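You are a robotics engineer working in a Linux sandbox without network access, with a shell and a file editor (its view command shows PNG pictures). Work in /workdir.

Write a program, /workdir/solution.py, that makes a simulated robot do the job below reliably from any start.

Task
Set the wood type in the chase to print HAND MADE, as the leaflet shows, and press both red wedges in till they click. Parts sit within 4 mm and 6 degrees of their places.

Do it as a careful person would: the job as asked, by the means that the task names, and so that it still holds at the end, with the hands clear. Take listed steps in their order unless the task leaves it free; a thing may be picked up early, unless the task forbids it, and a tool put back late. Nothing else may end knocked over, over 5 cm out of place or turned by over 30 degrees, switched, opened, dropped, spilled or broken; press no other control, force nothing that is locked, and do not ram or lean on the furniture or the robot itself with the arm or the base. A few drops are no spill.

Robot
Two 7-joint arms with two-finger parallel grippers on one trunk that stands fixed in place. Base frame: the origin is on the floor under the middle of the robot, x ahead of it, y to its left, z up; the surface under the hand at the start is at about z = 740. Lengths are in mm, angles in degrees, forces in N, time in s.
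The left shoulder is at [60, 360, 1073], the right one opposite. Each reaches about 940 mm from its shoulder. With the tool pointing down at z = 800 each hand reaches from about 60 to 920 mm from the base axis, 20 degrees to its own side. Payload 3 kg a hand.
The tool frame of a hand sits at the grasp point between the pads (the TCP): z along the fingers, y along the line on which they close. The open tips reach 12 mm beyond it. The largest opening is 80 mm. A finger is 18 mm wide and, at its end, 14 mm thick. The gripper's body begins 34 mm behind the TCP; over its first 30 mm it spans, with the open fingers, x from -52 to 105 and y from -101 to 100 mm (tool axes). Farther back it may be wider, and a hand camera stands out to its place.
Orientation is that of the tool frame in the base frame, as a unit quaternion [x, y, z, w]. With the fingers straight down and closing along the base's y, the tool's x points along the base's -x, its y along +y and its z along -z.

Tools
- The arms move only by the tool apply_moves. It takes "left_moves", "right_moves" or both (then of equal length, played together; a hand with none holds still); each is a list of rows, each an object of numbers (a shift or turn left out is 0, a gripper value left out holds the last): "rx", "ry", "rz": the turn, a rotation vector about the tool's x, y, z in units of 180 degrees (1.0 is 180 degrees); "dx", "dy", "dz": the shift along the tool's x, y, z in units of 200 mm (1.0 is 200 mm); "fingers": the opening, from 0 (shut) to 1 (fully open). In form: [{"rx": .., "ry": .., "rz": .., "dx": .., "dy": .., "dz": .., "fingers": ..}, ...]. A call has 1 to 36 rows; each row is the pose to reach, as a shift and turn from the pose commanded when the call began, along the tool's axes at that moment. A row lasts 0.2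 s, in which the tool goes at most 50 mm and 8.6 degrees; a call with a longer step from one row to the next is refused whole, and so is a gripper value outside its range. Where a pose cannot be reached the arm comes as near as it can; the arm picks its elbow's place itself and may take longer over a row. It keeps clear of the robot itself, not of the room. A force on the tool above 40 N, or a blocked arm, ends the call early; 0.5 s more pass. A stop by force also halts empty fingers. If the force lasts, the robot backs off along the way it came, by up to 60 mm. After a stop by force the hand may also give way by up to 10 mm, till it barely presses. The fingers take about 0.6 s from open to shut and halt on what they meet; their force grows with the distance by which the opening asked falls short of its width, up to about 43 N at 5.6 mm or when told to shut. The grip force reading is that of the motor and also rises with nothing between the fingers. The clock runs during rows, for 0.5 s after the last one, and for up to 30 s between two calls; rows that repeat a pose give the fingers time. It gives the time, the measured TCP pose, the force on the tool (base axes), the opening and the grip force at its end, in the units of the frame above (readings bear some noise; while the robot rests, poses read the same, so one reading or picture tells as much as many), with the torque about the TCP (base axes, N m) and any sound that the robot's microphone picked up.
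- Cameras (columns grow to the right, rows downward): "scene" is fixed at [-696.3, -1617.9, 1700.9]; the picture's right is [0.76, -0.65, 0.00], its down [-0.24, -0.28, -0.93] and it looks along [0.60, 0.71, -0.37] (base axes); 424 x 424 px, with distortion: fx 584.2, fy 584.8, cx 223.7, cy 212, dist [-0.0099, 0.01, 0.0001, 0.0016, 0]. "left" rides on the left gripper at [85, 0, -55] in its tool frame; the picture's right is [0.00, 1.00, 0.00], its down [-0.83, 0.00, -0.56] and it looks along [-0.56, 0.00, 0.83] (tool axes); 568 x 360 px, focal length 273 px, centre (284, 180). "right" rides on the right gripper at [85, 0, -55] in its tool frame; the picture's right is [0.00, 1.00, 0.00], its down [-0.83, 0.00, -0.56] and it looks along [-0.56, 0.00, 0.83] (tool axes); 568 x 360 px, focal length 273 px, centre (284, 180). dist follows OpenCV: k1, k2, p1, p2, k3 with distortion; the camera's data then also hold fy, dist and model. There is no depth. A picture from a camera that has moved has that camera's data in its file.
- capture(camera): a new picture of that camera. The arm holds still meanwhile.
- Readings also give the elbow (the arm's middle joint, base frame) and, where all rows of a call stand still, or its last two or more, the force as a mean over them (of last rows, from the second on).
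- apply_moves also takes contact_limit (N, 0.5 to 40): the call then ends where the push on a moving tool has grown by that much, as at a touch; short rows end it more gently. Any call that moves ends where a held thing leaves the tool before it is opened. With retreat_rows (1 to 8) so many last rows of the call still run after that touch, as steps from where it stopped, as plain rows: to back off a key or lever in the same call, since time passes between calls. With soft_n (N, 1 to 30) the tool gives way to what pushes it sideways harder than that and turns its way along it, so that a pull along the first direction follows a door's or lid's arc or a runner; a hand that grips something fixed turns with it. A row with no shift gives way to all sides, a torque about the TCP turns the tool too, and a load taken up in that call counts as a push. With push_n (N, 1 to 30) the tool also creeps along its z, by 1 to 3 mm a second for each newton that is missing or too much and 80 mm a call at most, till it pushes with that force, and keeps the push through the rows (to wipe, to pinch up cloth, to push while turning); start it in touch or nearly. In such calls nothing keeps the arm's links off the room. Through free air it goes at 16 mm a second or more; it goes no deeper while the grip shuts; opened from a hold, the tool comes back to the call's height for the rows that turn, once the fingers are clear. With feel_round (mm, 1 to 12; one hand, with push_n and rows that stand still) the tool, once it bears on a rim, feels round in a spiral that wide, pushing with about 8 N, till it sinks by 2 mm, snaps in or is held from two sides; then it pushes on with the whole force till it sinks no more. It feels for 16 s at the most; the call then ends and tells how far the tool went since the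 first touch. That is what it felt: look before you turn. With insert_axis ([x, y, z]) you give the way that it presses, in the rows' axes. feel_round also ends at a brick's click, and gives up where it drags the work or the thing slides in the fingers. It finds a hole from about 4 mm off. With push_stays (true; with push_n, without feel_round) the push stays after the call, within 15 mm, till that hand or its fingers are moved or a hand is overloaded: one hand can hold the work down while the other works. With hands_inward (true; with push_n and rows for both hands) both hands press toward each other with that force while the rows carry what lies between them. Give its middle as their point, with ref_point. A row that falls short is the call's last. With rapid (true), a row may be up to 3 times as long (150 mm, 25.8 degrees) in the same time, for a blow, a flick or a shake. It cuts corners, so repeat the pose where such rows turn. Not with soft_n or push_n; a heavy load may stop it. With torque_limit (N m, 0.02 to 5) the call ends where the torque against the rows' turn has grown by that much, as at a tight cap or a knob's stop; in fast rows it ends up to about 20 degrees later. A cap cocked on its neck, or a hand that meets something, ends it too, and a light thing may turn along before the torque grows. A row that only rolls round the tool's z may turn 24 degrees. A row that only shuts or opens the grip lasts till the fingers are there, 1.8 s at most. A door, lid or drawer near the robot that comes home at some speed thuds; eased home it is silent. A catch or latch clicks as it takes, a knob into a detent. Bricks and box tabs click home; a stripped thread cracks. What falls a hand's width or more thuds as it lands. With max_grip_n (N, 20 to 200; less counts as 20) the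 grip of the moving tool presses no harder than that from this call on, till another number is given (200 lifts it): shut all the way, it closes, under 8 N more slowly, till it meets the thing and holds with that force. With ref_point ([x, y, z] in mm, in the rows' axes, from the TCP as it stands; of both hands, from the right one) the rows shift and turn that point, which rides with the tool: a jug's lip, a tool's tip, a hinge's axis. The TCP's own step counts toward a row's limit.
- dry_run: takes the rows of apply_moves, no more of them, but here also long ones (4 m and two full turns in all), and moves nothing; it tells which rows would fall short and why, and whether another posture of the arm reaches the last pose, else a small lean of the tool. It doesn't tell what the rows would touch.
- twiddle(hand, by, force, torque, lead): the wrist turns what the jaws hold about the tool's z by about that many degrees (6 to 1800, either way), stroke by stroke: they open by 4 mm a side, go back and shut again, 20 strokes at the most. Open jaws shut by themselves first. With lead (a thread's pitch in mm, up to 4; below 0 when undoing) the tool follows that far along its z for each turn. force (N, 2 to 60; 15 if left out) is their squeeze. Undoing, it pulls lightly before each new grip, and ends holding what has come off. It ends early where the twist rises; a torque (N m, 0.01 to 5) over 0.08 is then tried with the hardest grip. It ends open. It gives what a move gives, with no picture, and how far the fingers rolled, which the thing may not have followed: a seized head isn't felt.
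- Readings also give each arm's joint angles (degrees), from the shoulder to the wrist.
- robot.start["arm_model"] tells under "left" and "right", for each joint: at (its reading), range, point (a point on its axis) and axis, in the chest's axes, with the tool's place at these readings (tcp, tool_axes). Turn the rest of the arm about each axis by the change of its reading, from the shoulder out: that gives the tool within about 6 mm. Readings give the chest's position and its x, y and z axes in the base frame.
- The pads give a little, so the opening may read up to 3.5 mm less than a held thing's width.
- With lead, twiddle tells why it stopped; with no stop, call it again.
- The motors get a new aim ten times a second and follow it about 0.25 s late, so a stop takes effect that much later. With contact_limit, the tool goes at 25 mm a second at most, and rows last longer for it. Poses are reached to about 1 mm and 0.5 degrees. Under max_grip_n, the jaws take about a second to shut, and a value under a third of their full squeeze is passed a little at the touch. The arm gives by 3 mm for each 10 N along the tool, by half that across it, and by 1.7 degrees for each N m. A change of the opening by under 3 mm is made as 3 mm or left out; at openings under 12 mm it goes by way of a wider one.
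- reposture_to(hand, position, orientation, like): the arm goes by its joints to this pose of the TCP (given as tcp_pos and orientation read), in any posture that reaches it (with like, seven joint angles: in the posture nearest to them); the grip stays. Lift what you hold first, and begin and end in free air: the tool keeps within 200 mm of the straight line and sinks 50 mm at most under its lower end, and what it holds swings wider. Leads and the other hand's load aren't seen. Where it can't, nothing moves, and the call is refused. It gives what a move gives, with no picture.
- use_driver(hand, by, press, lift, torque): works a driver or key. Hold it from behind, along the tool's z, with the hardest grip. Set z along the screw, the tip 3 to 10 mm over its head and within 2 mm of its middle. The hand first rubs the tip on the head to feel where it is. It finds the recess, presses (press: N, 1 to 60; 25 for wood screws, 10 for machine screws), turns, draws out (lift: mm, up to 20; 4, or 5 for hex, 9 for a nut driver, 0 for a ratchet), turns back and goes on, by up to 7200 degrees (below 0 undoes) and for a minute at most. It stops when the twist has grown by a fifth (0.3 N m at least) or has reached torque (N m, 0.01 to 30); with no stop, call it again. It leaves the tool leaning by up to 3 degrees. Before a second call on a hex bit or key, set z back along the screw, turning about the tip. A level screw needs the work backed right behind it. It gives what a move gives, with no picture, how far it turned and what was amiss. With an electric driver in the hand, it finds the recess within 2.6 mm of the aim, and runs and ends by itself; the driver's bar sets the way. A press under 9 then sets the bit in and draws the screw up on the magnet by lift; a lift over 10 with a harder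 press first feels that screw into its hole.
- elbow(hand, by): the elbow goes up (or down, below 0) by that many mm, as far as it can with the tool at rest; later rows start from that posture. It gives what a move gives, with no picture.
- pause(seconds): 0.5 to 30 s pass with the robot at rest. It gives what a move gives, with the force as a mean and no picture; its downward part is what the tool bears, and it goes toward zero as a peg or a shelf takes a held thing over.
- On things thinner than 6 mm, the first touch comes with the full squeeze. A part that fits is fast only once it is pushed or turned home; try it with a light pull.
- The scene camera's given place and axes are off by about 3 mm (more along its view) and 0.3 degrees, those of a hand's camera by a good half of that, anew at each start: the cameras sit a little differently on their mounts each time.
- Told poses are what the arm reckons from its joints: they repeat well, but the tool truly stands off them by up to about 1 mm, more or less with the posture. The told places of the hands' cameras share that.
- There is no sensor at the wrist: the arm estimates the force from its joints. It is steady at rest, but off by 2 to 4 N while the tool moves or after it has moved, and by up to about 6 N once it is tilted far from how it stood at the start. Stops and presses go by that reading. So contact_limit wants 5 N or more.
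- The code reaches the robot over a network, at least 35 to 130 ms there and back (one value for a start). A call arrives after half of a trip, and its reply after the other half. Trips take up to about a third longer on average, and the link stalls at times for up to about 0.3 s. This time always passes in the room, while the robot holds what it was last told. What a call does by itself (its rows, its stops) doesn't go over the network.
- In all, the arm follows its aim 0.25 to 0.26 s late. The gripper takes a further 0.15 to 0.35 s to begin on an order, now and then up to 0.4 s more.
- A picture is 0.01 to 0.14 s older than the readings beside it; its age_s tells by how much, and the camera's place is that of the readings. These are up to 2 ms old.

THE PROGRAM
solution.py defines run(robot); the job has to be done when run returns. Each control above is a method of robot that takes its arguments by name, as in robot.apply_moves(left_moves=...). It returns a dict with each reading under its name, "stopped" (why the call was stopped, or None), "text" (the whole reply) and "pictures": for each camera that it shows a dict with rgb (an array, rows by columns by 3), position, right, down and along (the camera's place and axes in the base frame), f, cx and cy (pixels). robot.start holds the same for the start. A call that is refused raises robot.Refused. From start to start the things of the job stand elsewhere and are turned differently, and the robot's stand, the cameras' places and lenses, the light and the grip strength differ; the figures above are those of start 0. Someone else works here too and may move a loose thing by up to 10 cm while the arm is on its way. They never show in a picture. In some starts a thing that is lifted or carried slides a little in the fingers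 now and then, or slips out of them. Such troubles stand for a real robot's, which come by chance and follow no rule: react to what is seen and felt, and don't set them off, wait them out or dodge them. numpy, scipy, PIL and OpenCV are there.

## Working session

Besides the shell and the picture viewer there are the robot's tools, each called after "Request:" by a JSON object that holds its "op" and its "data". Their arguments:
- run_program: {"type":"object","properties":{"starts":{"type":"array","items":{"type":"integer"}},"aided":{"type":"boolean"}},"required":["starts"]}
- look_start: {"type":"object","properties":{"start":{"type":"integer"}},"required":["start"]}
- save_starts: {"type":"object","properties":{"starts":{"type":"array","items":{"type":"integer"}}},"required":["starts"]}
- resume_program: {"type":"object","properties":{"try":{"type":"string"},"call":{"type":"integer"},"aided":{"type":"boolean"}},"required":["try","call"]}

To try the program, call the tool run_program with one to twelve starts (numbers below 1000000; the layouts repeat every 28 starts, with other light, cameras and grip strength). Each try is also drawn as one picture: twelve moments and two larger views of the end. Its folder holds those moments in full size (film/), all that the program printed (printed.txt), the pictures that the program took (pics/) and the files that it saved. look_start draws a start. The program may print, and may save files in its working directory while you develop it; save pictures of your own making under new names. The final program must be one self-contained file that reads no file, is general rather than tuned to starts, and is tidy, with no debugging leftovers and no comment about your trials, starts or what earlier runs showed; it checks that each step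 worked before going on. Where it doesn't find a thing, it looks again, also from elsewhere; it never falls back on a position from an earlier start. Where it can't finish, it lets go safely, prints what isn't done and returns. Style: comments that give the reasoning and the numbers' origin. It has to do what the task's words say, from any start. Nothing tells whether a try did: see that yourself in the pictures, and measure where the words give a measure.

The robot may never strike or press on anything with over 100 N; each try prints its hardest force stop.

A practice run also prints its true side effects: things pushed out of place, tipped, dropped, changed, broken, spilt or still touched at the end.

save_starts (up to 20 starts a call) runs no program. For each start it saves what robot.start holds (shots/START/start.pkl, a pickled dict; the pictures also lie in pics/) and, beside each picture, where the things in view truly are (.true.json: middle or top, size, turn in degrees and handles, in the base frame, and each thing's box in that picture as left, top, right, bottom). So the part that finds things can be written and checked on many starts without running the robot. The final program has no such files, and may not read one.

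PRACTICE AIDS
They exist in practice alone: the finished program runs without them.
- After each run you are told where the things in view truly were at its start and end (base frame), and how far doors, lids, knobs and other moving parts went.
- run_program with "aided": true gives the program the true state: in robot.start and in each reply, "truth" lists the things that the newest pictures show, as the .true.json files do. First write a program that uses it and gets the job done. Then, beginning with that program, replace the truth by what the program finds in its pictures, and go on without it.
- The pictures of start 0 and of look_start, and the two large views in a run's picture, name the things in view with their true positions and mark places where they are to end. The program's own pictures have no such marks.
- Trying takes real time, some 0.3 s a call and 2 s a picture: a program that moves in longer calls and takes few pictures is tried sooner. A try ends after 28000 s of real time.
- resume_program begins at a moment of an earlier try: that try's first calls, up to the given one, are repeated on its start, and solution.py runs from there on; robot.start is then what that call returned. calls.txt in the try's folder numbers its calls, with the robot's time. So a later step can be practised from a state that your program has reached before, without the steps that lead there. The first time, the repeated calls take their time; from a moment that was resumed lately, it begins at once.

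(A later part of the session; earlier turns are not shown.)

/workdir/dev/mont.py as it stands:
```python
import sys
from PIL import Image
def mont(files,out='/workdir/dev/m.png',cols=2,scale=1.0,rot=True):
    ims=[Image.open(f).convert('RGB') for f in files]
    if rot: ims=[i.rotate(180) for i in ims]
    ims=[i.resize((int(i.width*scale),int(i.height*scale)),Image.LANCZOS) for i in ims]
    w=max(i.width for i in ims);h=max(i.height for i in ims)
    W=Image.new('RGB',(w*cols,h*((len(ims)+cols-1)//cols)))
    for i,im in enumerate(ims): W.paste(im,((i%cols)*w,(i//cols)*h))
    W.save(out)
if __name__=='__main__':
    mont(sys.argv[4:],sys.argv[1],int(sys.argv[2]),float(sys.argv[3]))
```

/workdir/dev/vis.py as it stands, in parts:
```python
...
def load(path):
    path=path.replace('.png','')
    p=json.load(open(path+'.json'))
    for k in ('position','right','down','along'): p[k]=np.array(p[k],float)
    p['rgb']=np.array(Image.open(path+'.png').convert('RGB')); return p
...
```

View /workdir/dev/m.png

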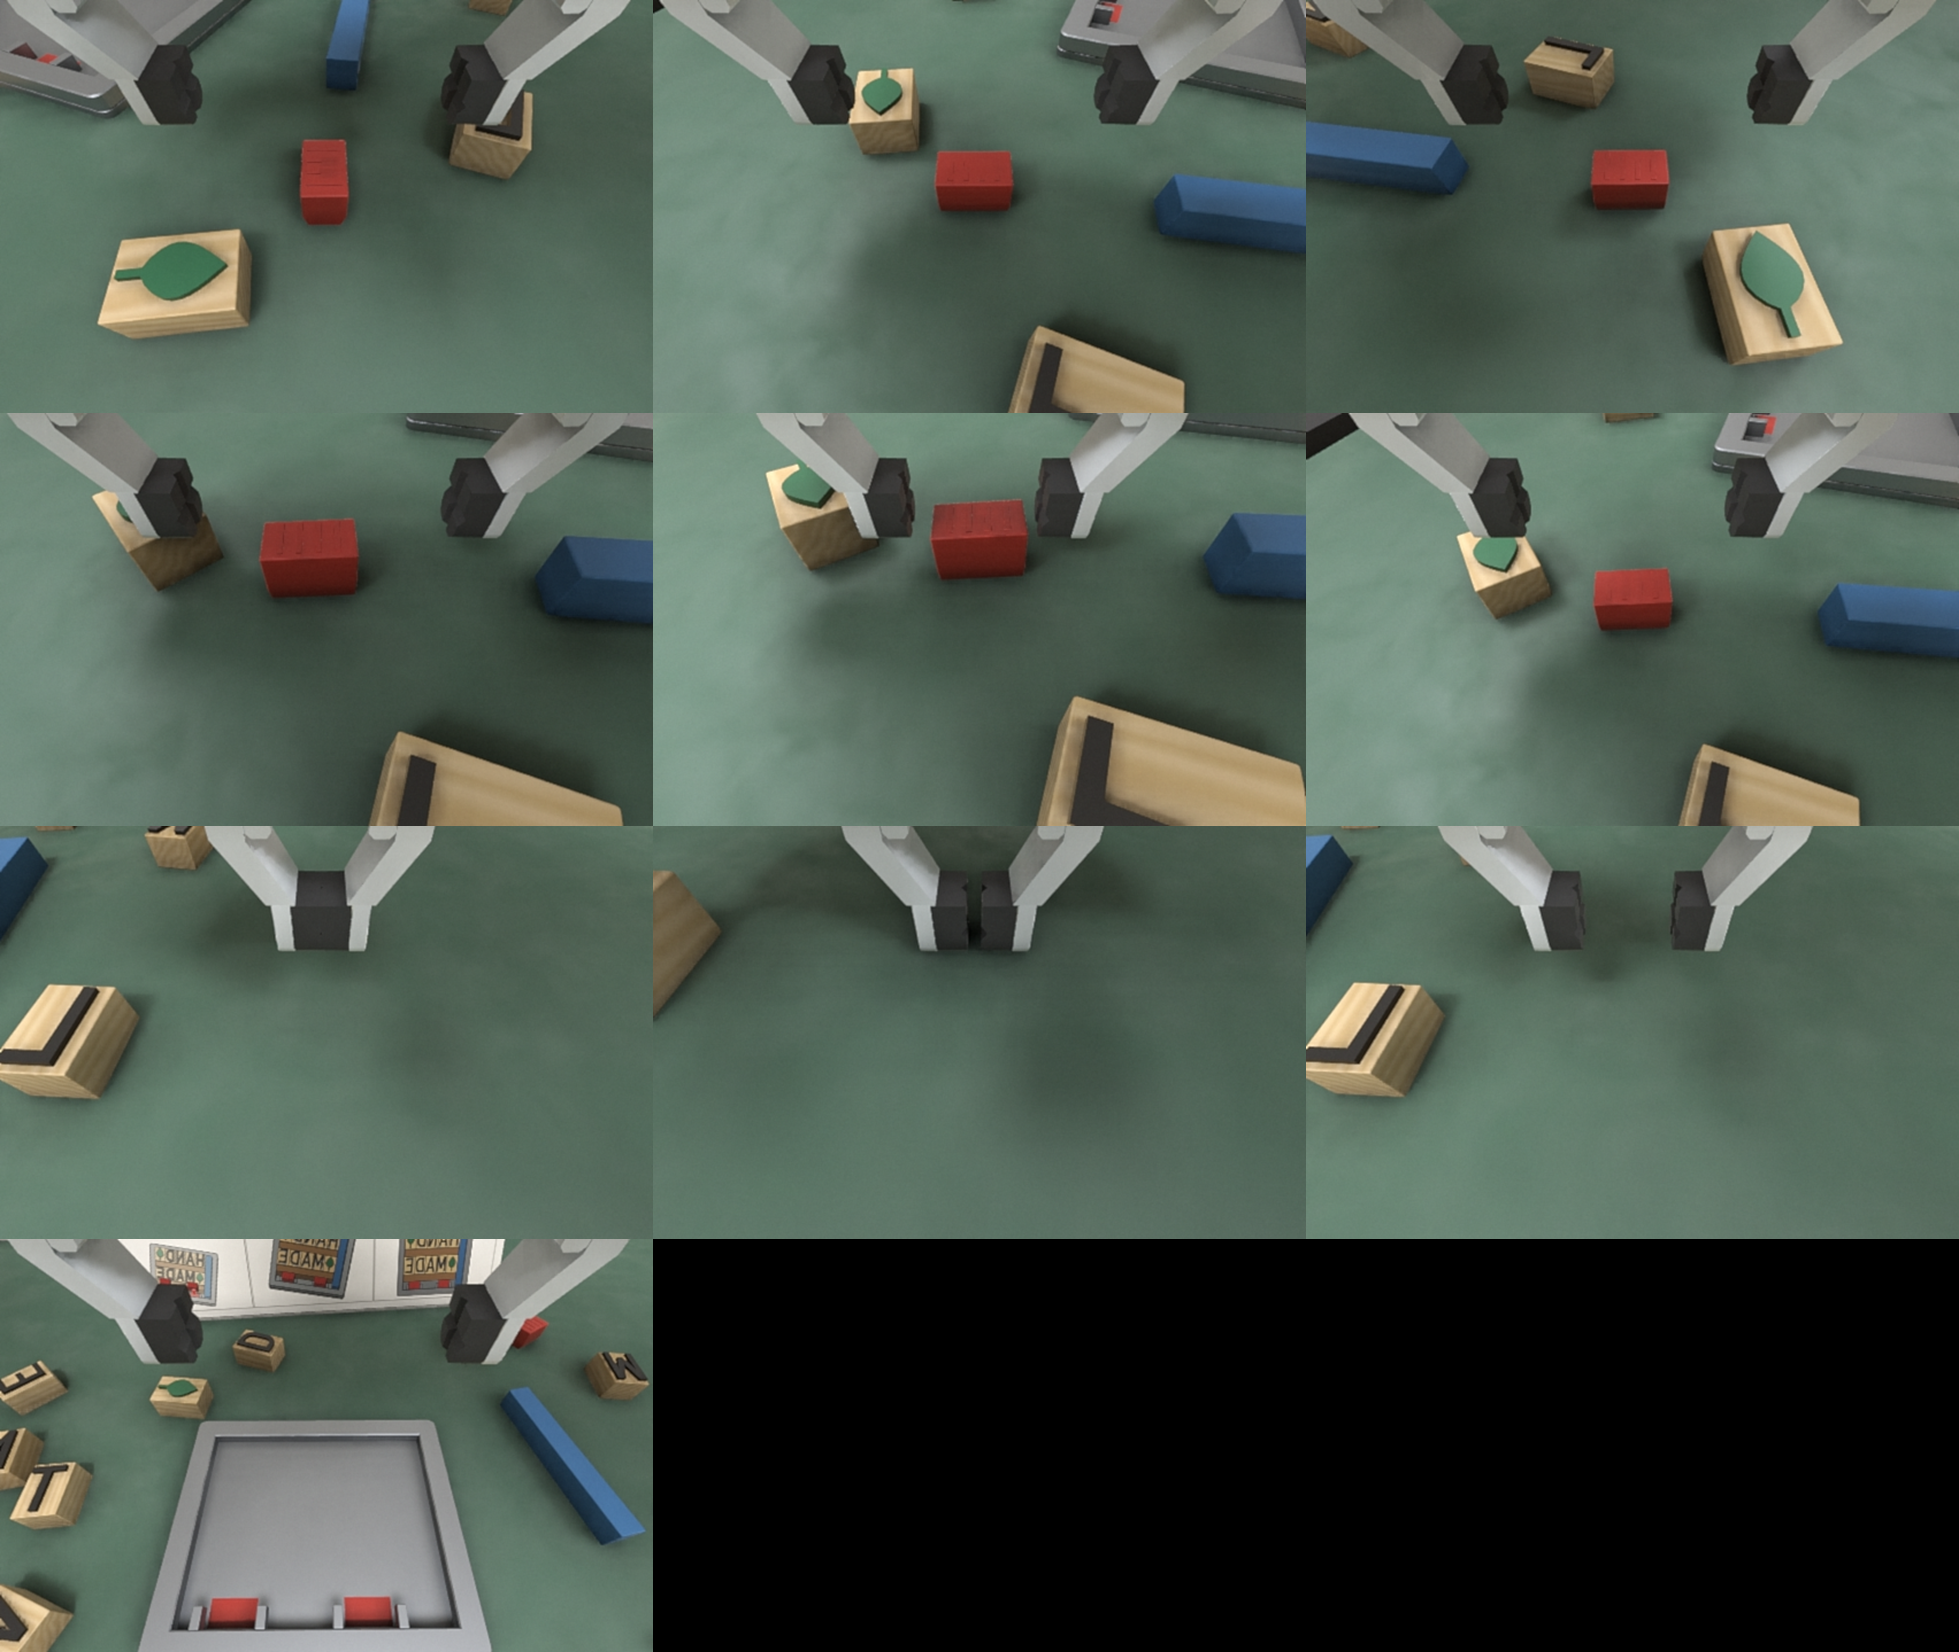

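```bash
cd /workdir; cat > dev/base.py <<'E'
import numpy as np, cv2, pickle
from scipy.spatial.transform import Rotation as Rot
def down(yaw, pitch=0.0, roll=0.0):
    return Rot.from_euler('z',yaw,degrees=True)*Rot.from_euler('y',-pitch,degrees=True)*Rot.from_euler('x',roll,degrees=True)*Rot.from_quat([0,1,0,0])
LOG=[]
class H:
    def __init__(s,robot,name):
        s.r=robot; s.n=name; s.read(robot.start); s.p=s.mp.copy(); s.R=s.mR; s.ang=np.zeros(3)
        s.sh=np.array([60,360 if name=='left' else -360])
    def read(s,o):
        s.o=o; s.mp=np.array(o[s.n+'_tcp_pos']); s.mR=Rot.from_quat(o[s.n+'_orientation'])
    def go(s,p,ang=None,fingers=None,step=45,hold=0,quiet=False,**kw):
        ang=s.ang if ang is None else np.array(list(ang)+[0]*(3-len(ang)),float)
        p=np.array(p,float)
        n=int(max(1,np.ceil(np.linalg.norm(p-s.p)/step),np.ceil(np.linalg.norm(ang-s.ang)/7.5)))
        if n+hold>36:
            s.go((p+s.p)/2,(ang+s.ang)/2,fingers,step,0,quiet,**kw); return s.go(p,ang,fingers,step,hold,quiet,**kw)
        rows=[]; prev=np.zeros(3)
        for i in list(range(1,n+1))+[n]*hold:
            a=i/n
            d=s.R.inv().apply((p-s.p)*a); rv=(s.R.inv()*down(*(s.ang+(ang-s.ang)*a))).as_rotvec(degrees=True)
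            row=dict(dx=d[0]/200,dy=d[1]/200,dz=d[2]/200,rx=rv[0]/180,ry=rv[1]/180,rz=rv[2]/180)
            if fingers is not None: row['fingers']=fingers/80
            rows.append({k:float(v) for k,v in row.items()})
        o=s.r.apply_moves(**{s.n+'_moves':rows},**kw)
        s.read(o); R=down(*ang); s.ang=ang
        if o['stopped']: s.p=s.mp.copy(); s.R=s.mR
        else: s.p=p; s.R=R
        if not quiet: print(s.n,'go',p.round(1),ang.round(1),'->',s.mp,'err',(s.mp-p).round(1),(R.inv()*s.mR).as_rotvec(degrees=True).round(2),o['stopped'],o[s.n+'_ft_force'],o[s.n+'_grip_width'],o[s.n+'_joint angles'],o['t'])
        return o
    def cap(s,tag=''):
        o=s.r.capture(camera=s.n); LOG.append((tag,s.n,{k:v for k,v in o.items()})); return o['pictures'][s.n]
    def yaw_for(s,p,yaw,period=360):
        az=np.degrees(np.arctan2(*(np.array(p[:2])-s.sh)[::-1])); mid=az+(-45 if s.n=='left' else 45)*(period==360)
        return mid+(yaw-mid+period/2)%period-period/2
E
cat dev/base.py > solution.py; cat >> solution.py <<'E'
def run(robot):
    R=H(robot,'right'); L=H(robot,'left')
    T={}
    def note():
        for t in LOG[-1][2].get('truth',[]): T[(t['name'],tuple(t['centre']))]=t
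    for h,sg in ((L,1),(R,-1)):
        h.go([480,400*sg,1000],(0,-19),hold=1); h.cap('survey'); note()
    for h,sg in ((L,1),(R,-1)):
        for x,y in ((480,135),(740,135),(740,400)):
            h.go([x,y*sg,1000],(0,-19),hold=1); h.cap('survey'); note()
        h.go([450,420*sg,1050],(0,0))
    T=list(T.values())
    ch=[t for t in T if t['name']=='iron chase'][0]; c=np.array(ch['centre'][:2])
    for h,sg in ((L,1),(R,-1)):
        d=c-h.sh; d/=np.linalg.norm(d); az=np.degrees(np.arctan2(d[1],d[0]))
        if np.linalg.norm(c-h.sh)<740:
            for yaw,z,pt in ((az,900,-20),(az+80*sg,850,0),(az-70*sg,810,0),(az-170*sg,850,0)):
                h.go([*c,z],(yaw,pt),hold=1); h.cap('chase')
        mine=[t for t in T if t['name']!='iron chase' and t['centre'][1]*sg>0 and np.linalg.norm(np.array(t['centre'][:2])-h.sh)<760 and t['centre'][0]<760]
        for t in mine[:5]:
            p=np.array(t['centre'][:2])
            h.go([*p,810],(h.yaw_for(p,t['yaw'],180),0),fingers=52,hold=2); h.cap('hover '+t['name'])
        h.go([*h.p[:2],900]); h.go([450,420*sg,1050],(0,0))
    pickle.dump((LOG,T),open('log.pkl','wb'))
E
```

```text
(no output)
```

Request:
{"op": "run_program", "data": {"starts": [0,3,5], "aided": true}}

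```text
start 0: the program ran to its end; ended at 92 s after 58 calls; force stops 0; side effects: none; picture: runs/005_start0/film.png
truly, at the start (base frame, mm): iron chase middle [589.0, -19.0, 747.0], turned -94.0 degrees; letter a block middle [421.0, -34.0, 752.0], turned -63.0 degrees; letter n block middle [658.0, 213.0, 752.0], turned 98.0 degrees; letter d block middle [771.0, -185.0, 752.0], turned 94.0 degrees; leaf block middle [713.0, 91.0, 752.0], turned 170.0 degrees; leaf block middle [432.0, -203.0, 752.0], turned -156.0 degrees; letter m block middle [713.0, -302.0, 752.0], turned 81.0 degrees; letter a block middle [544.0, 154.0, 752.0], turned 155.0 degrees; letter d block middle [771.0, 27.0, 752.0], turned 156.0 degrees; letter e block middle [735.0, 228.0, 752.0], turned -137.0 degrees; spacing bar middle [492.0, 423.0, 749.0], turned -17.0 degrees; spacing bar middle [624.0, 343.0, 749.0], turned 16.0 degrees; side stick middle [631.0, -209.0, 749.0], turned -171.0 degrees; locking wedge middle [780.0, -248.0, 750.0], turned -60.0 degrees; locking wedge middle [489.0, -235.0, 750.0], turned -162.0 degrees; letter t block middle [625.0, 165.0, 752.0], turned -88.0 degrees
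truly, at the end (base frame, mm): iron chase middle [589.0, -19.0, 747.0], turned -94.0 degrees; letter a block middle [421.0, -34.0, 752.0], turned -63.0 degrees; letter n block middle [658.0, 213.0, 752.0], turned 98.0 degrees; letter d block middle [771.0, -185.0, 752.0], turned 94.0 degrees; leaf block middle [713.0, 91.0, 752.0], turned 170.0 degrees; leaf block middle [432.0, -203.0, 752.0], turned -156.0 degrees; letter m block middle [713.0, -302.0, 752.0], turned 81.0 degrees; letter a block middle [544.0, 154.0, 752.0], turned 155.0 degrees; letter d block middle [771.0, 27.0, 752.0], turned 156.0 degrees; letter e block middle [735.0, 228.0, 752.0], turned -137.0 degrees; spacing bar middle [624.0, 343.0, 749.0], turned 16.0 degrees; side stick middle [631.0, -209.0, 749.0], turned -171.0 degrees; locking wedge middle [780.0, -248.0, 750.0], turned -60.0 degrees; locking wedge middle [489.0, -235.0, 750.0], turned -162.0 degrees; letter l block middle [545.0, -301.0, 752.0], turned -93.0 degrees; letter t block middle [625.0, 165.0, 752.0], turned -88.0 degrees
err [-0.7  0.2  0.1] [ 0.26 -0.02  0.04] None [-0.7, 0.7, 0.5] 52.1 [8.6, 43.8, 2.8, 93.6, -2.8, 42.5, 55.6] 54.2
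left go [735. 228. 900.] [43.  0.  0.] -> [735.1 228.8 900.1] err [0.1 0.8 0.1] [0.11 0.04 0.04] None [1.1, 0.1, -1.9] 52.1 [8.5, 35.0, 3.0, 94.0, -2.1, 50.9, 55.2] 55.3
left go [ 450.  420. 1050.] [0. 0. 0.] -> [ 449.8  420.  1050.2] err [-0.2  0.   0.2] [ 0.34 -0.11  0.11] None [-1.3, 0.4, -0.4] 52.1 [-4.5, -25.7, -4.1, 148.1, -1.8, 57.5, -7.4] 57.7
right go [589. -19. 900.] [ 32.8 -20.    0. ] -> [589.1 -18.9 900.2] err [0.1 0.1 0.2] [ 0.1  -0.03  0.15] None [0.1, 0.1, -1.4] 80.1 [19.7, 38.1, 16.5, 87.8, -9.8, 75.9, 6.1] 61.5
right go [589. -19. 850.] [-47.2   0.    0. ] -> [588.7 -18.4 851.1] err [-0.3  0.6  1.1] [-0.2  -0.16 -0.27] None [-0.9, -0.1, 0.8] 80.1 [31.7, 30.9, 1.3, 109.7, -1.2, 39.2, 80.7] 64.8
right go [589. -19. 810.] [102.8   0.    0. ] -> [588.4 -18.5 810. ] err [-0.6  0.5  0. ] [-0.02  0.16 -0.02] None [-0.5, -1.4, -0.6] 80.1 [7.0, 39.7, 27.0, 107.6, -27.7, 39.3, -52.3] 69.7
right go [589. -19. 850.] [202.8   0.    0. ] -> [588.3 -18.8 850.8] err [-0.7  0.2  0.8] [0.22 0.05 0.07] None [-0.6, -0.6, 0.3] 80.1 [-10.5, 43.3, 47.4, 107.3, -42.1, 48.5, -144.0] 73.5
right go [421. -34. 810.] [117.   0.   0.] -> [420.6 -33.8 810.5] err [-0.4  0.2  0.5] [-0.04  0.16 -0.07] None [-1.6, -1.5, 0.0] 52.1 [3.8, 23.9, 34.0, 137.9, -32.1, 25.4, -52.1] 77.0
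right go [ 432. -203.  810.] [24.  0.  0.] -> [ 432.  -203.2  810.4] err [ 0.  -0.2  0.4] [0.  0.  0.1] None [-1.0, 0.9, -0.7] 52.1 [3.5, 11.2, 16.7, 154.6, -12.3, 15.0, 7.8] 80.7
right go [ 713. -302.  810.] [81.  0.  0.] -> [ 712.9 -301.9  810.3] err [-0.1  0.1  0.3] [-0.01 -0.16  0.08] None [-0.5, 0.1, -0.2] 52.1 [-15.4, 41.9, 22.2, 101.5, -22.6, 40.9, -61.9] 83.5
right go [ 631. -209.  810.] [9. 0. 0.] -> [ 631.2 -208.9  810.4] err [0.2 0.1 0.4] [ 0.01 -0.11  0.05] None [-1.0, -1.4, 0.2] 52.1 [4.7, 31.2, 9.8, 117.8, -9.7, 31.7, 12.4] 86.6
right go [ 489. -235.  810.] [18.  0.  0.] -> [ 488.3 -235.   810.5] err [-0.7  0.   0.5] [0.11 0.02 0.17] None [1.9, -1.2, -0.6] 52.1 [1.9, 15.4, 12.4, 146.9, -10.8, 18.4, 6.3] 88.6
right go [ 489. -235.  900.] [18.  0.  0.] -> [ 488.7 -235.   899.6] err [-0.3  0.  -0.4] [ 0.13 -0.1   0.17] None [-0.3, -0.4, -0.7] 52.1 [-0.8, 0.4, 17.0, 147.6, -0.3, 31.9, -1.2] 89.7
right go [ 450. -420. 1050.] [0. 0. 0.] -> [ 449.6 -420.  1050.2] err [-0.4  0.   0.2] [-0.34 -0.23 -0.23] None [0.3, 1.1, -1.7] 52.1 [-13.5, -25.8, 4.4, 148.2, 2.7, 57.4, -11.1] 91.5

start 3: the program ran to its end; ended at 103 s after 59 calls; force stops 0; side effects: none; picture: runs/005_start3/film.png
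truly, at the start (base frame, mm): iron chase middle [487.0, -80.0, 747.0], turned 77.0 degrees; letter h block middle [830.0, 200.0, 752.0], turned 91.0 degrees; letter a block middle [642.0, -347.0, 752.0], turned -129.0 degrees; letter n block middle [706.0, 279.0, 752.0], turned -127.0 degrees; letter d block middle [563.0, -533.0, 752.0], turned 100.0 degrees; leaf block middle [368.0, 204.0, 752.0], turned -54.0 degrees; leaf block middle [631.0, -459.0, 752.0], turned -21.0 degrees; letter m block middle [687.0, -270.0, 752.0], turned 84.0 degrees; letter a block middle [504.0, 147.0, 752.0], turned -11.0 degrees; letter d block middle [760.0, -126.0, 752.0], turned -132.0 degrees; letter e block middle [437.0, 88.0, 752.0], turned -77.0 degrees; spacing bar middle [718.0, 204.0, 749.0], turned 159.0 degrees; spacing bar middle [654.0, -73.0, 749.0], turned -83.0 degrees; side stick middle [754.0, -383.0, 749.0], turned -102.0 degrees; locking wedge middle [720.0, -22.0, 750.0], turned 101.0 degrees; locking wedge middle [631.0, -241.0, 750.0], turned 59.0 degrees
truly, at the end (base frame, mm): iron chase middle [487.0, -80.0, 747.0], turned 77.0 degrees; letter h block middle [830.0, 200.0, 752.0], turned 91.0 degrees; letter a block middle [642.0, -347.0, 752.0], turned -129.0 degrees; letter n block middle [706.0, 279.0, 752.0], turned -127.0 degrees; letter d block middle [563.0, -533.0, 752.0], turned 100.0 degrees; leaf block middle [368.0, 204.0, 752.0], turned -54.0 degrees; leaf block middle [631.0, -459.0, 752.0], turned -21.0 degrees; letter m block middle [687.0, -270.0, 752.0], turned 84.0 degrees; letter a block middle [504.0, 147.0, 752.0], turned -11.0 degrees; letter d block middle [760.0, -126.0, 752.0], turned -132.0 degrees; letter e block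 middle [437.0, 88.0, 752.0], turned -77.0 degrees; spacing bar middle [718.0, 204.0, 749.0], turned 159.0 degrees; spacing bar middle [654.0, -73.0, 749.0], turned -83.0 degrees; side stick middle [754.0, -383.0, 749.0], turned -102.0 degrees; locking wedge middle [720.0, -22.0, 750.0], turned 101.0 degrees; locking wedge middle [631.0, -241.0, 750.0], turned 59.0 degrees
0.15  0.2  -0.13] None [0.0, -1.3, 0.3] 51.9 [6.0, 42.6, 8.2, 96.4, -8.2, 41.7, -2.7] 59.4
left go [718. 204. 900.] [-21.   0.   0.] -> [717.8 204.2 899.3] err [-0.2  0.2 -0.7] [ 0.13  0.09 -0.02] None [0.3, -1.0, -1.2] 51.9 [5.2, 33.6, 9.4, 97.0, -6.6, 50.0, -3.7] 60.5
left go [ 450.  420. 1050.] [0. 0. 0.] -> [ 450.6  419.7 1050.1] err [ 0.6 -0.3  0.1] [-0.11 -0.11  0.  ] None [0.8, 0.6, 0.2] 51.9 [-8.4, -25.6, -0.3, 148.1, -0.2, 57.4, -8.5] 63.0
right go [487. -80. 900.] [ 33.3 -20.    0. ] -> [486.9 -80.6 900.7] err [-0.1 -0.6  0.7] [ 0.14 -0.    0.13] None [1.4, 0.3, 0.3] 80.1 [12.8, 19.0, 21.3, 119.0, -7.3, 63.6, 5.6] 66.3
right go [487. -80. 850.] [-46.7   0.    0. ] -> [486.4 -80.5 850. ] err [-0.6 -0.5  0. ] [-0.22  0.35  0.03] None [1.0, 0.0, -0.1] 80.1 [24.4, 16.0, 8.4, 135.6, -4.2, 28.5, 82.9] 69.5
right go [487. -80. 810.] [103.3   0.    0. ] -> [487.1 -80.2 810.4] err [ 0.1 -0.2  0.4] [-0.09  0.07  0.02] None [0.4, 0.3, 0.0] 80.1 [-2.3, 26.3, 32.2, 133.2, -30.5, 27.6, -48.4] 74.5
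right go [487. -80. 850.] [203.3   0.    0. ] -> [486.4 -79.3 850. ] err [-0.6  0.7  0. ] [0.09 0.14 0.07] None [0.8, -2.4, 0.0] 80.1 [-25.6, 29.8, 56.1, 132.8, -42.7, 37.4, -140.3] 79.0
right go [ 642. -347.  810.] [51.  0.  0.] -> [ 641.4 -346.1  809.8] err [-0.6  0.9 -0.2] [-0.05  0.1   0.07] None [-0.9, 0.9, 0.1] 51.9 [-17.8, 31.4, 18.4, 119.3, -18.2, 31.9, -37.2] 84.4
right go [ 563. -533.  810.] [-80.   0.   0.] -> [ 562.7 -533.3  810.2] err [-0.3 -0.3  0.2] [-0.01  0.16 -0.14] None [-0.1, 0.3, 0.2] 51.9 [-11.0, 24.2, -7.3, 130.4, 7.1, 25.8, 55.9] 89.2
right go [ 631. -459.  810.] [-21.   0.   0.] -> [ 630.4 -459.   809.5] err [-0.6  0.  -0.5] [-0.32  0.18 -0.02] None [0.0, -0.3, 0.7] 51.9 [-14.8, 29.6, 4.7, 120.4, -4.0, 30.3, 13.7] 92.0
right go [ 687. -270.  810.] [84.  0.  0.] -> [ 685.9 -269.7  810.1] err [-1.1  0.3  0.1] [ 0.01  0.16 -0.16] None [0.0, 0.3, 1.7] 51.9 [-15.4, 39.5, 24.7, 107.1, -25.3, 39.0, -59.8] 95.9
right go [654. -73. 810.] [97.  0.  0.] -> [653.1 -72.5 810. ] err [-0.9  0.5  0. ] [-0.    0.   -0.13] None [0.6, 1.0, 0.3] 51.9 [-0.3, 44.5, 28.9, 100.0, -29.6, 43.2, -53.4] 98.1
right go [654. -73. 900.] [97.  0.  0.] -> [652.9 -72.7 900.1] err [-1.1  0.3  0.1] [-0.    0.   -0.13] None [0.7, 0.0, -2.0] 51.9 [-3.4, 35.4, 33.3, 101.0, -24.1, 50.9, -56.6] 99.3
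right go [ 450. -420. 1050.] [0. 0. 0.] -> [ 448.9 -420.3 1050.2] err [-1.1 -0.3  0.2] [-0.23  0.11  0.23] None [0.9, 0.9, 1.8] 51.9 [-29.7, -27.2, 19.9, 147.8, 10.8, 58.6, -17.4] 102.6

start 5: the program ran to its end; ended at 87 s after 58 calls; force stops 0; side effects: none; picture: runs/005_start5/film.png
truly, at the start (base frame, mm): iron chase middle [438.0, 175.0, 747.0], turned -178.0 degrees; letter h block middle [685.0, 152.0, 752.0], turned -4.0 degrees; letter a block middle [763.0, -20.0, 752.0], turned 162.0 degrees; letter n block middle [417.0, 309.0, 752.0], turned -17.0 degrees; letter d block middle [535.0, -55.0, 752.0], turned -77.0 degrees; leaf block middle [486.0, 406.0, 752.0], turned -178.0 degrees; leaf block middle [564.0, -130.0, 752.0], turned -73.0 degrees; letter m block middle [690.0, -8.0, 752.0], turned -167.0 degrees; letter a block middle [641.0, 308.0, 752.0], turned 14.0 degrees; letter d block middle [370.0, -126.0, 752.0], turned -105.0 degrees; letter e block middle [791.0, 146.0, 752.0], turned -14.0 degrees; spacing bar middle [690.0, 396.0, 749.0], turned 163.0 degrees; spacing bar middle [754.0, 286.0, 749.0], turned 172.0 degrees; side stick middle [737.0, -197.0, 749.0], turned 66.0 degrees; locking wedge middle [652.0, 67.0, 750.0], turned -17.0 degrees; locking wedge middle [575.0, 80.0, 750.0], turned -58.0 degrees
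truly, at the end (base frame, mm): iron chase middle [438.0, 175.0, 747.0], turned -178.0 degrees; letter h block middle [685.0, 152.0, 752.0], turned -4.0 degrees; letter a block middle [763.0, -20.0, 752.0], turned 162.0 degrees; letter d block middle [535.0, -55.0, 752.0], turned -77.0 degrees; leaf block middle [564.0, -130.0, 752.0], turned -73.0 degrees; letter m block middle [690.0, -8.0, 752.0], turned -167.0 degrees; letter a block middle [641.0, 308.0, 752.0], turned 14.0 degrees; letter d block middle [370.0, -126.0, 752.0], turned -105.0 degrees; letter e block middle [791.0, 146.0, 752.0], turned -14.0 degrees; spacing bar middle [690.0, 396.0, 749.0], turned 163.0 degrees; spacing bar middle [754.0, 286.0, 749.0], turned 172.0 degrees; side stick middle [737.0, -197.0, 749.0], turned 66.0 degrees; locking wedge middle [652.0, 67.0, 750.0], turned -17.0 degrees; locking wedge middle [575.0, 80.0, 750.0], turned -58.0 degrees; letter l block middle [545.0, -251.0, 752.0], turned -93.0 degrees; letter t block middle [625.0, 215.0, 752.0], turned -88.0 degrees
 0.1 -0.6] [0.13 0.1  0.02] None [0.3, -0.5, -2.2] 52.0 [-10.3, 36.3, 7.2, 108.2, -7.2, 36.1, -15.7] 50.9
left go [690. 396. 900.] [-17.   0.   0.] -> [689.5 397.1 900.1] err [-0.5  1.1  0.1] [0.02 0.11 0.02] None [1.2, 1.2, -2.1] 52.0 [-11.2, 26.3, 8.4, 108.9, -5.2, 45.2, -17.0] 51.9
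left go [ 450.  420. 1050.] [0. 0. 0.] -> [ 450.5  419.7 1049.5] err [ 0.5 -0.3 -0.5] [ 0.   -0.23  0.11] None [2.0, 0.7, -0.5] 52.0 [-14.3, -25.6, 5.3, 148.1, 2.8, 57.3, -11.1] 53.8
right go [438. 175. 900.] [ 54.8 -20.    0. ] -> [437.4 175.2 899.5] err [-0.6  0.2 -0.5] [-0.17  0.14 -0.07] None [1.0, 2.7, -0.2] 80.0 [42.8, 43.1, 16.3, 79.2, -10.4, 79.5, 5.8] 57.4
right go [438. 175. 850.] [-25.2   0.    0. ] -> [437.6 175.3 849.7] err [-0.4  0.3 -0.3] [0.   0.   0.16] None [1.2, 1.0, 0.4] 80.0 [53.5, 34.7, 1.4, 103.0, -1.2, 42.3, 80.9] 60.4
right go [438. 175. 810.] [124.8   0.    0. ] -> [437.6 174.9 809.6] err [-0.4 -0.1 -0.4] [-0.26  0.    0.04] None [0.5, 1.7, -0.2] 80.0 [30.1, 43.4, 26.9, 101.1, -27.3, 42.4, -53.4] 65.2
right go [438. 175. 850.] [224.8   0.    0. ] -> [437.6 175.2 849.6] err [-0.4  0.2 -0.4] [ 0.04 -0.11  0.09] None [0.7, 1.7, -0.6] 80.0 [15.0, 46.5, 45.6, 100.6, -41.6, 51.4, -145.5] 68.8
right go [535. -55. 810.] [103.   0.   0.] -> [535.2 -55.1 809.3] err [ 0.2 -0.1 -0.7] [-0.09  0.07  0.09] None [0.8, 1.8, 0.4] 52.0 [9.1, 30.3, 22.3, 122.8, -21.9, 30.8, -55.2] 73.2
right go [ 564. -130.  810.] [107.   0.   0.] -> [ 564.1 -129.8  809.6] err [ 0.1  0.2 -0.4] [ 0.07  0.09 -0.09] None [1.1, 0.6, -0.2] 52.0 [0.7, 29.0, 22.3, 125.0, -22.0, 29.7, -67.2] 74.6
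right go [690.  -8. 810.] [13.  0.  0.] -> [689.9  -7.7 810. ] err [-0.1  0.3  0. ] [ 0.11  0.01 -0.21] None [-0.2, 0.6, -0.3] 52.0 [26.1, 49.8, 4.0, 82.7, -4.2, 47.7, 18.3] 78.2
right go [ 370. -126.  810.] [75.  0.  0.] -> [ 369.9 -126.4  809.9] err [-0.1 -0.4 -0.1] [ 0.07 -0.09 -0.14] None [0.3, 1.8, -0.3] 52.0 [14.3, 9.9, 19.4, 157.4, -14.3, 13.5, -27.8] 81.0
right go [ 737. -197.  810.] [66.  0.  0.] -> [ 736.9 -196.9  810. ] err [-0.1  0.1  0. ] [0.1  0.06 0.08] None [0.9, 0.6, -0.3] 52.0 [3.8, 46.1, 11.5, 90.6, -12.0, 44.5, -45.5] 83.8
right go [ 737. -197.  900.] [66.  0.  0.] -> [ 736.2 -197.3  899.4] err [-0.8 -0.3 -0.6] [0.03 0.16 0.08] None [0.4, 1.5, -0.4] 52.0 [2.6, 37.2, 13.2, 91.4, -10.1, 52.5, -46.5] 84.8
right go [ 450. -420. 1050.] [0. 0. 0.] -> [ 450.5 -420.2 1050.1] err [ 0.5 -0.2  0.1] [-0.23 -0.34  0.23] None [0.3, 1.6, -0.2] 52.0 [-11.3, -25.6, 2.3, 148.1, 1.5, 57.2, -9.8] 87.2
```

```bash
cd /workdir; ls runs/005_start0; python3 dev/mont.py dev/m.png 3 1.1 $(ls runs/005_start3/pics/*.png | grep -v 000_ | head -15)
```

```text
calls.txt
film
film.png
log.pkl
pics
printed.txt
solution.py
```

View /workdir/dev/m.png

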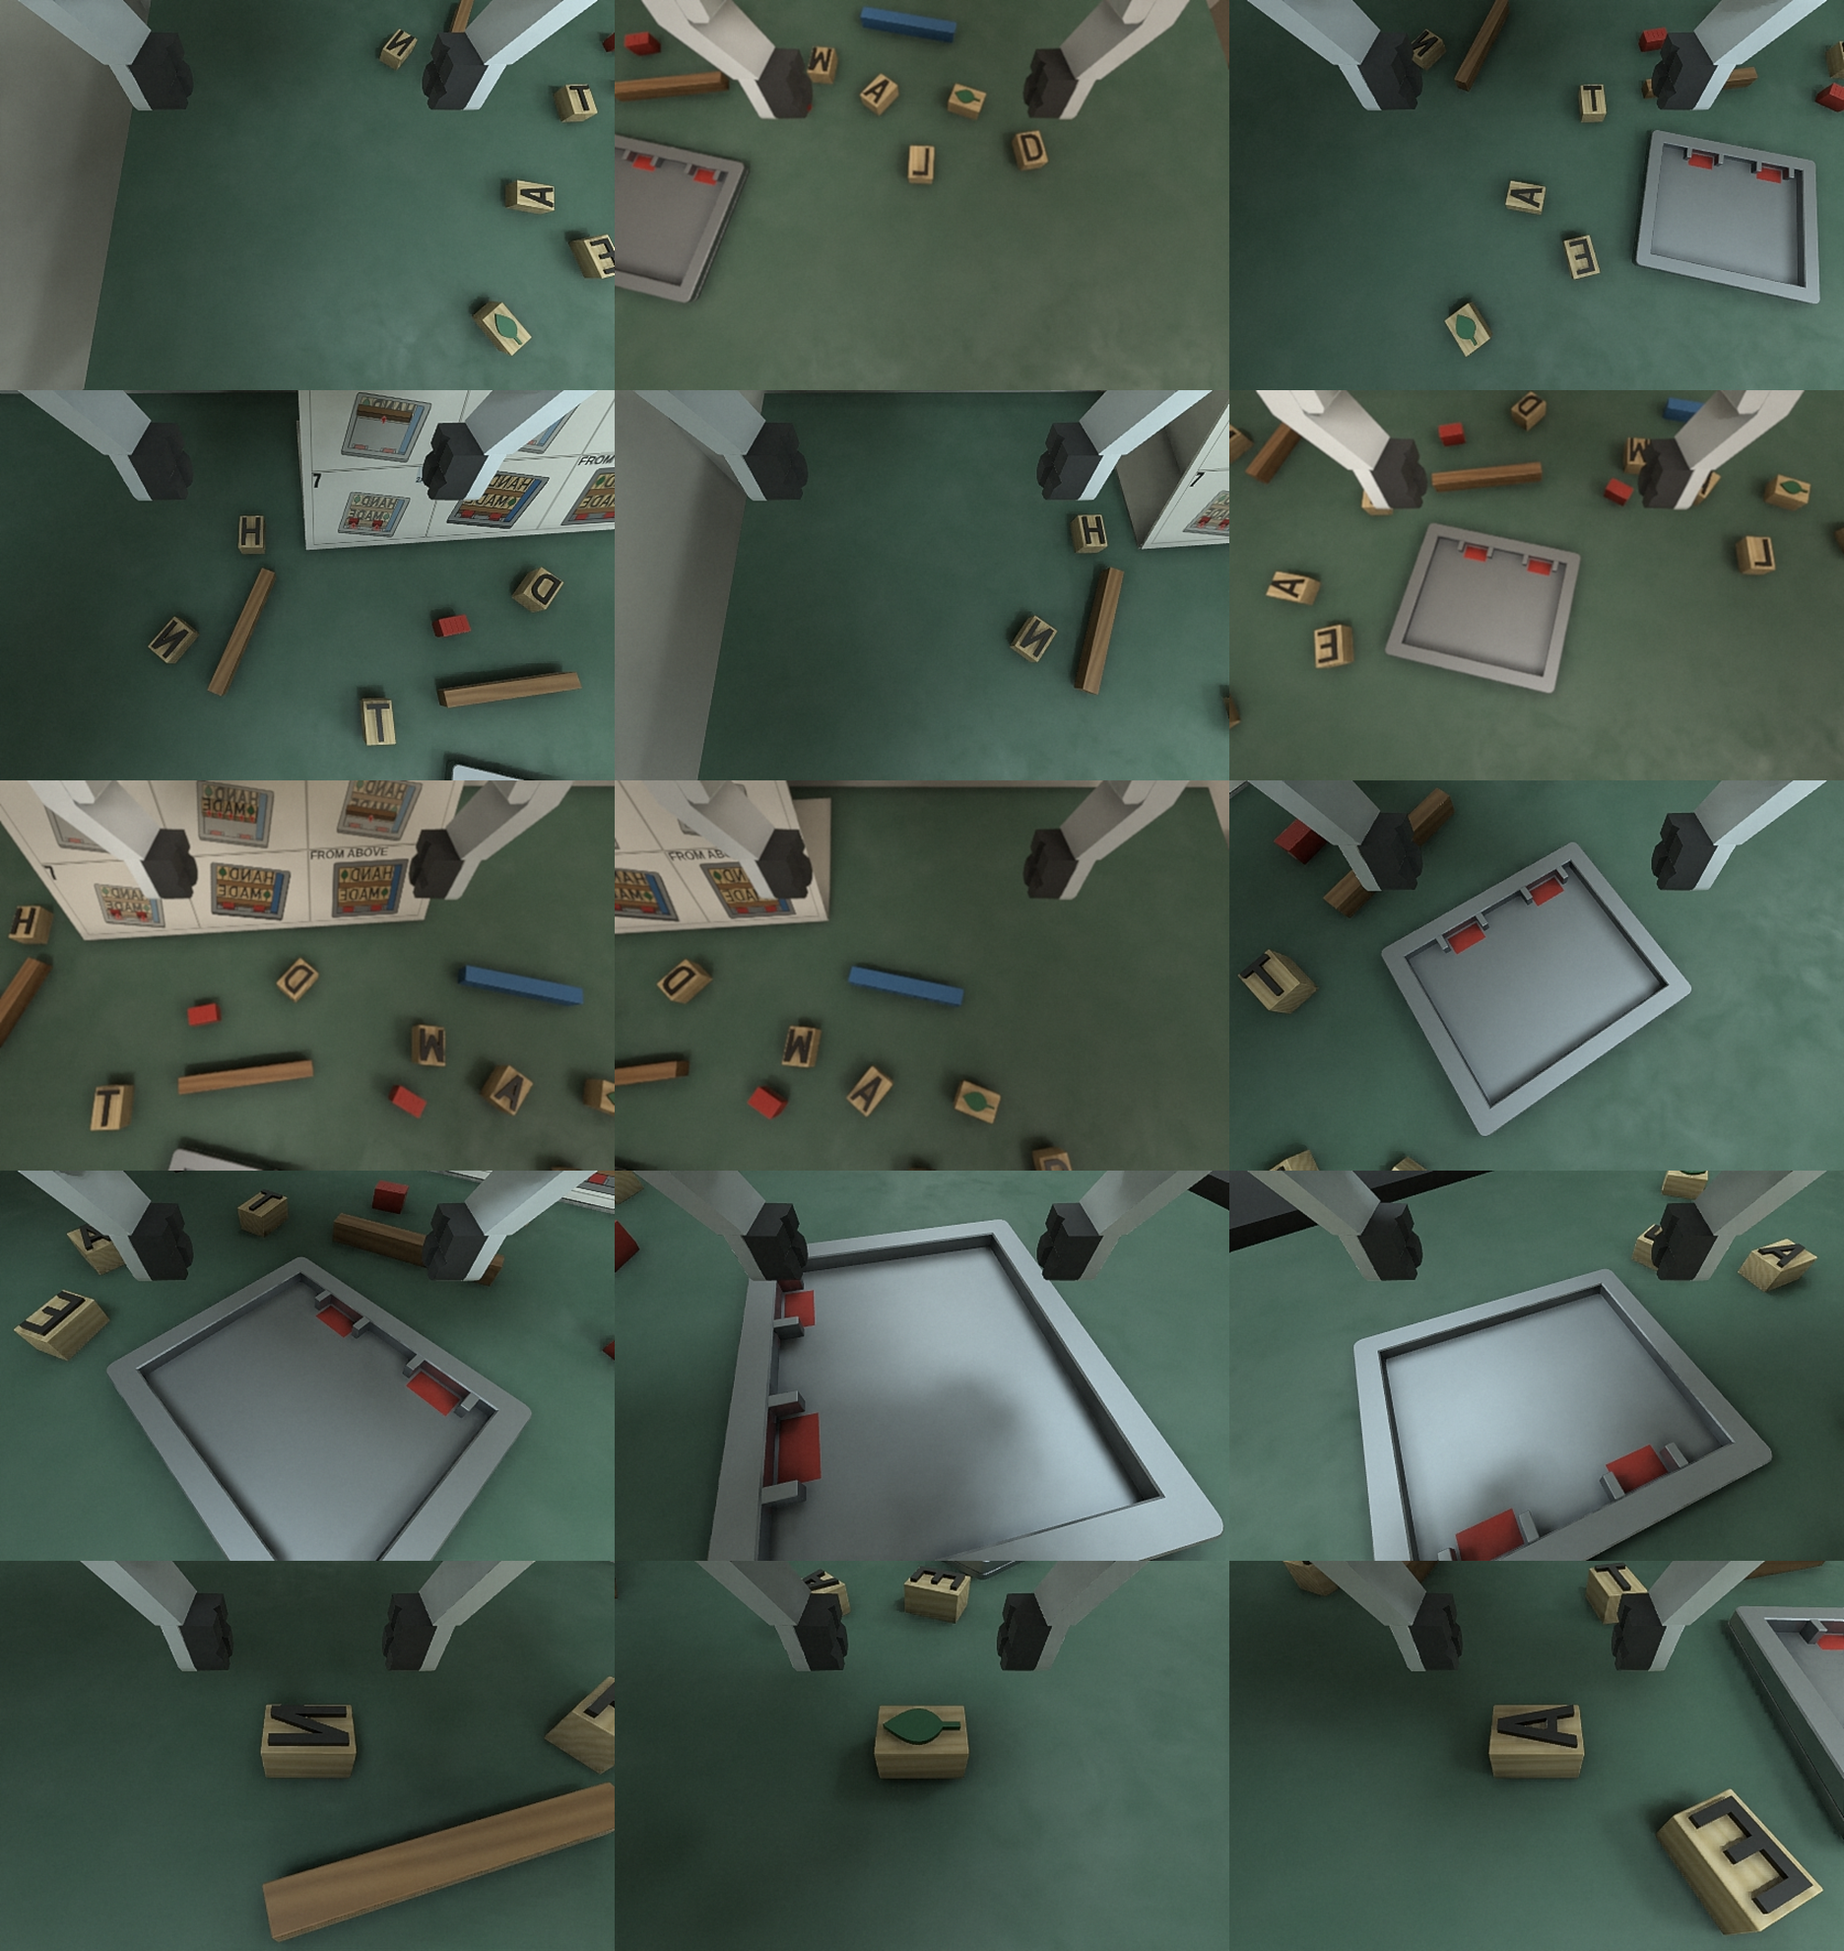

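```bash
cd /workdir; python3 -c "
import sys; sys.path.insert(0,'dev')
from vis import *
import pickle
from scipy.spatial.transform import Rotation as Rot
A=[]
for s in range(28):
    st=pickle.load(open(f'shots/{s}/start.pkl','rb'))
    for c in ('left','right'):
        p=st['pictures'][c]; R=Rot.from_quat(st[c+'_orientation'])
        t=R.inv().apply(p['position']-st[c+'_tcp_pos']); M=R.inv().apply(np.array([p['right'],p['down'],p['along']]))
        A.append(np.r_[t,M.ravel()])
A=np.array(A); np.set_printoptions(suppress=True,precision=4); print(A.mean(0),A.std(0))
ims=[]
for f in ['runs/005_start3/pics/003_left','runs/004_start0/pics/024_right','runs/004_start0/pics/031_right']:
    p=load(f); ims.append(p['rgb'])
a=cv2.resize(ims[0][240:360,90:250],None,fx=6,fy=6,interpolation=cv2.INTER_CUBIC); b=cv2.resize(ims[0][240:360,340:500],None,fx=6,fy=6,interpolation=cv2.INTER_CUBIC)
c=cv2.resize(ims[1][240:360,204:364],None,fx=6,fy=6,interpolation=cv2.INTER_CUBIC); d=cv2.resize(ims[2][240:360,204:364],None,fx=6,fy=6,interpolation=cv2.INTER_CUBIC)
Image.fromarray((255*(np.vstack([np.hstack([a,b]),np.hstack([c,d])])/255)**.7).astype(np.uint8)).save('dev/m.png')
" ; ls runs/005_start3/pics/ | head
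```

```text
[ 85.2408   0.0194 -55.163    0.       1.      -0.0002  -0.827   -0.0001
  -0.5622  -0.5622   0.0002   0.827 ] [0.9513 0.8681 0.2303 0.0011 0.     0.0009 0.0006 0.0009 0.0009 0.0009
 0.0011 0.0006]
000_left.json
000_left.png
000_right.json
000_right.png
000_scene.json
000_scene.png
002_left.json
002_left.png
004_right.json
004_right.pngTraceback (most recent call last):
  File "<string>", line 16, in <module>
    p=load(f); ims.append(p['rgb'])
  File "/workdir/dev/vis.py", line 5, in load
    p=json.load(open(path+'.json'))
                ~~~~^^^^^^^^^^^^^^
FileNotFoundError: [Errno 2] No such file or directory: 'runs/005_start3/pics/003_left.json'
```

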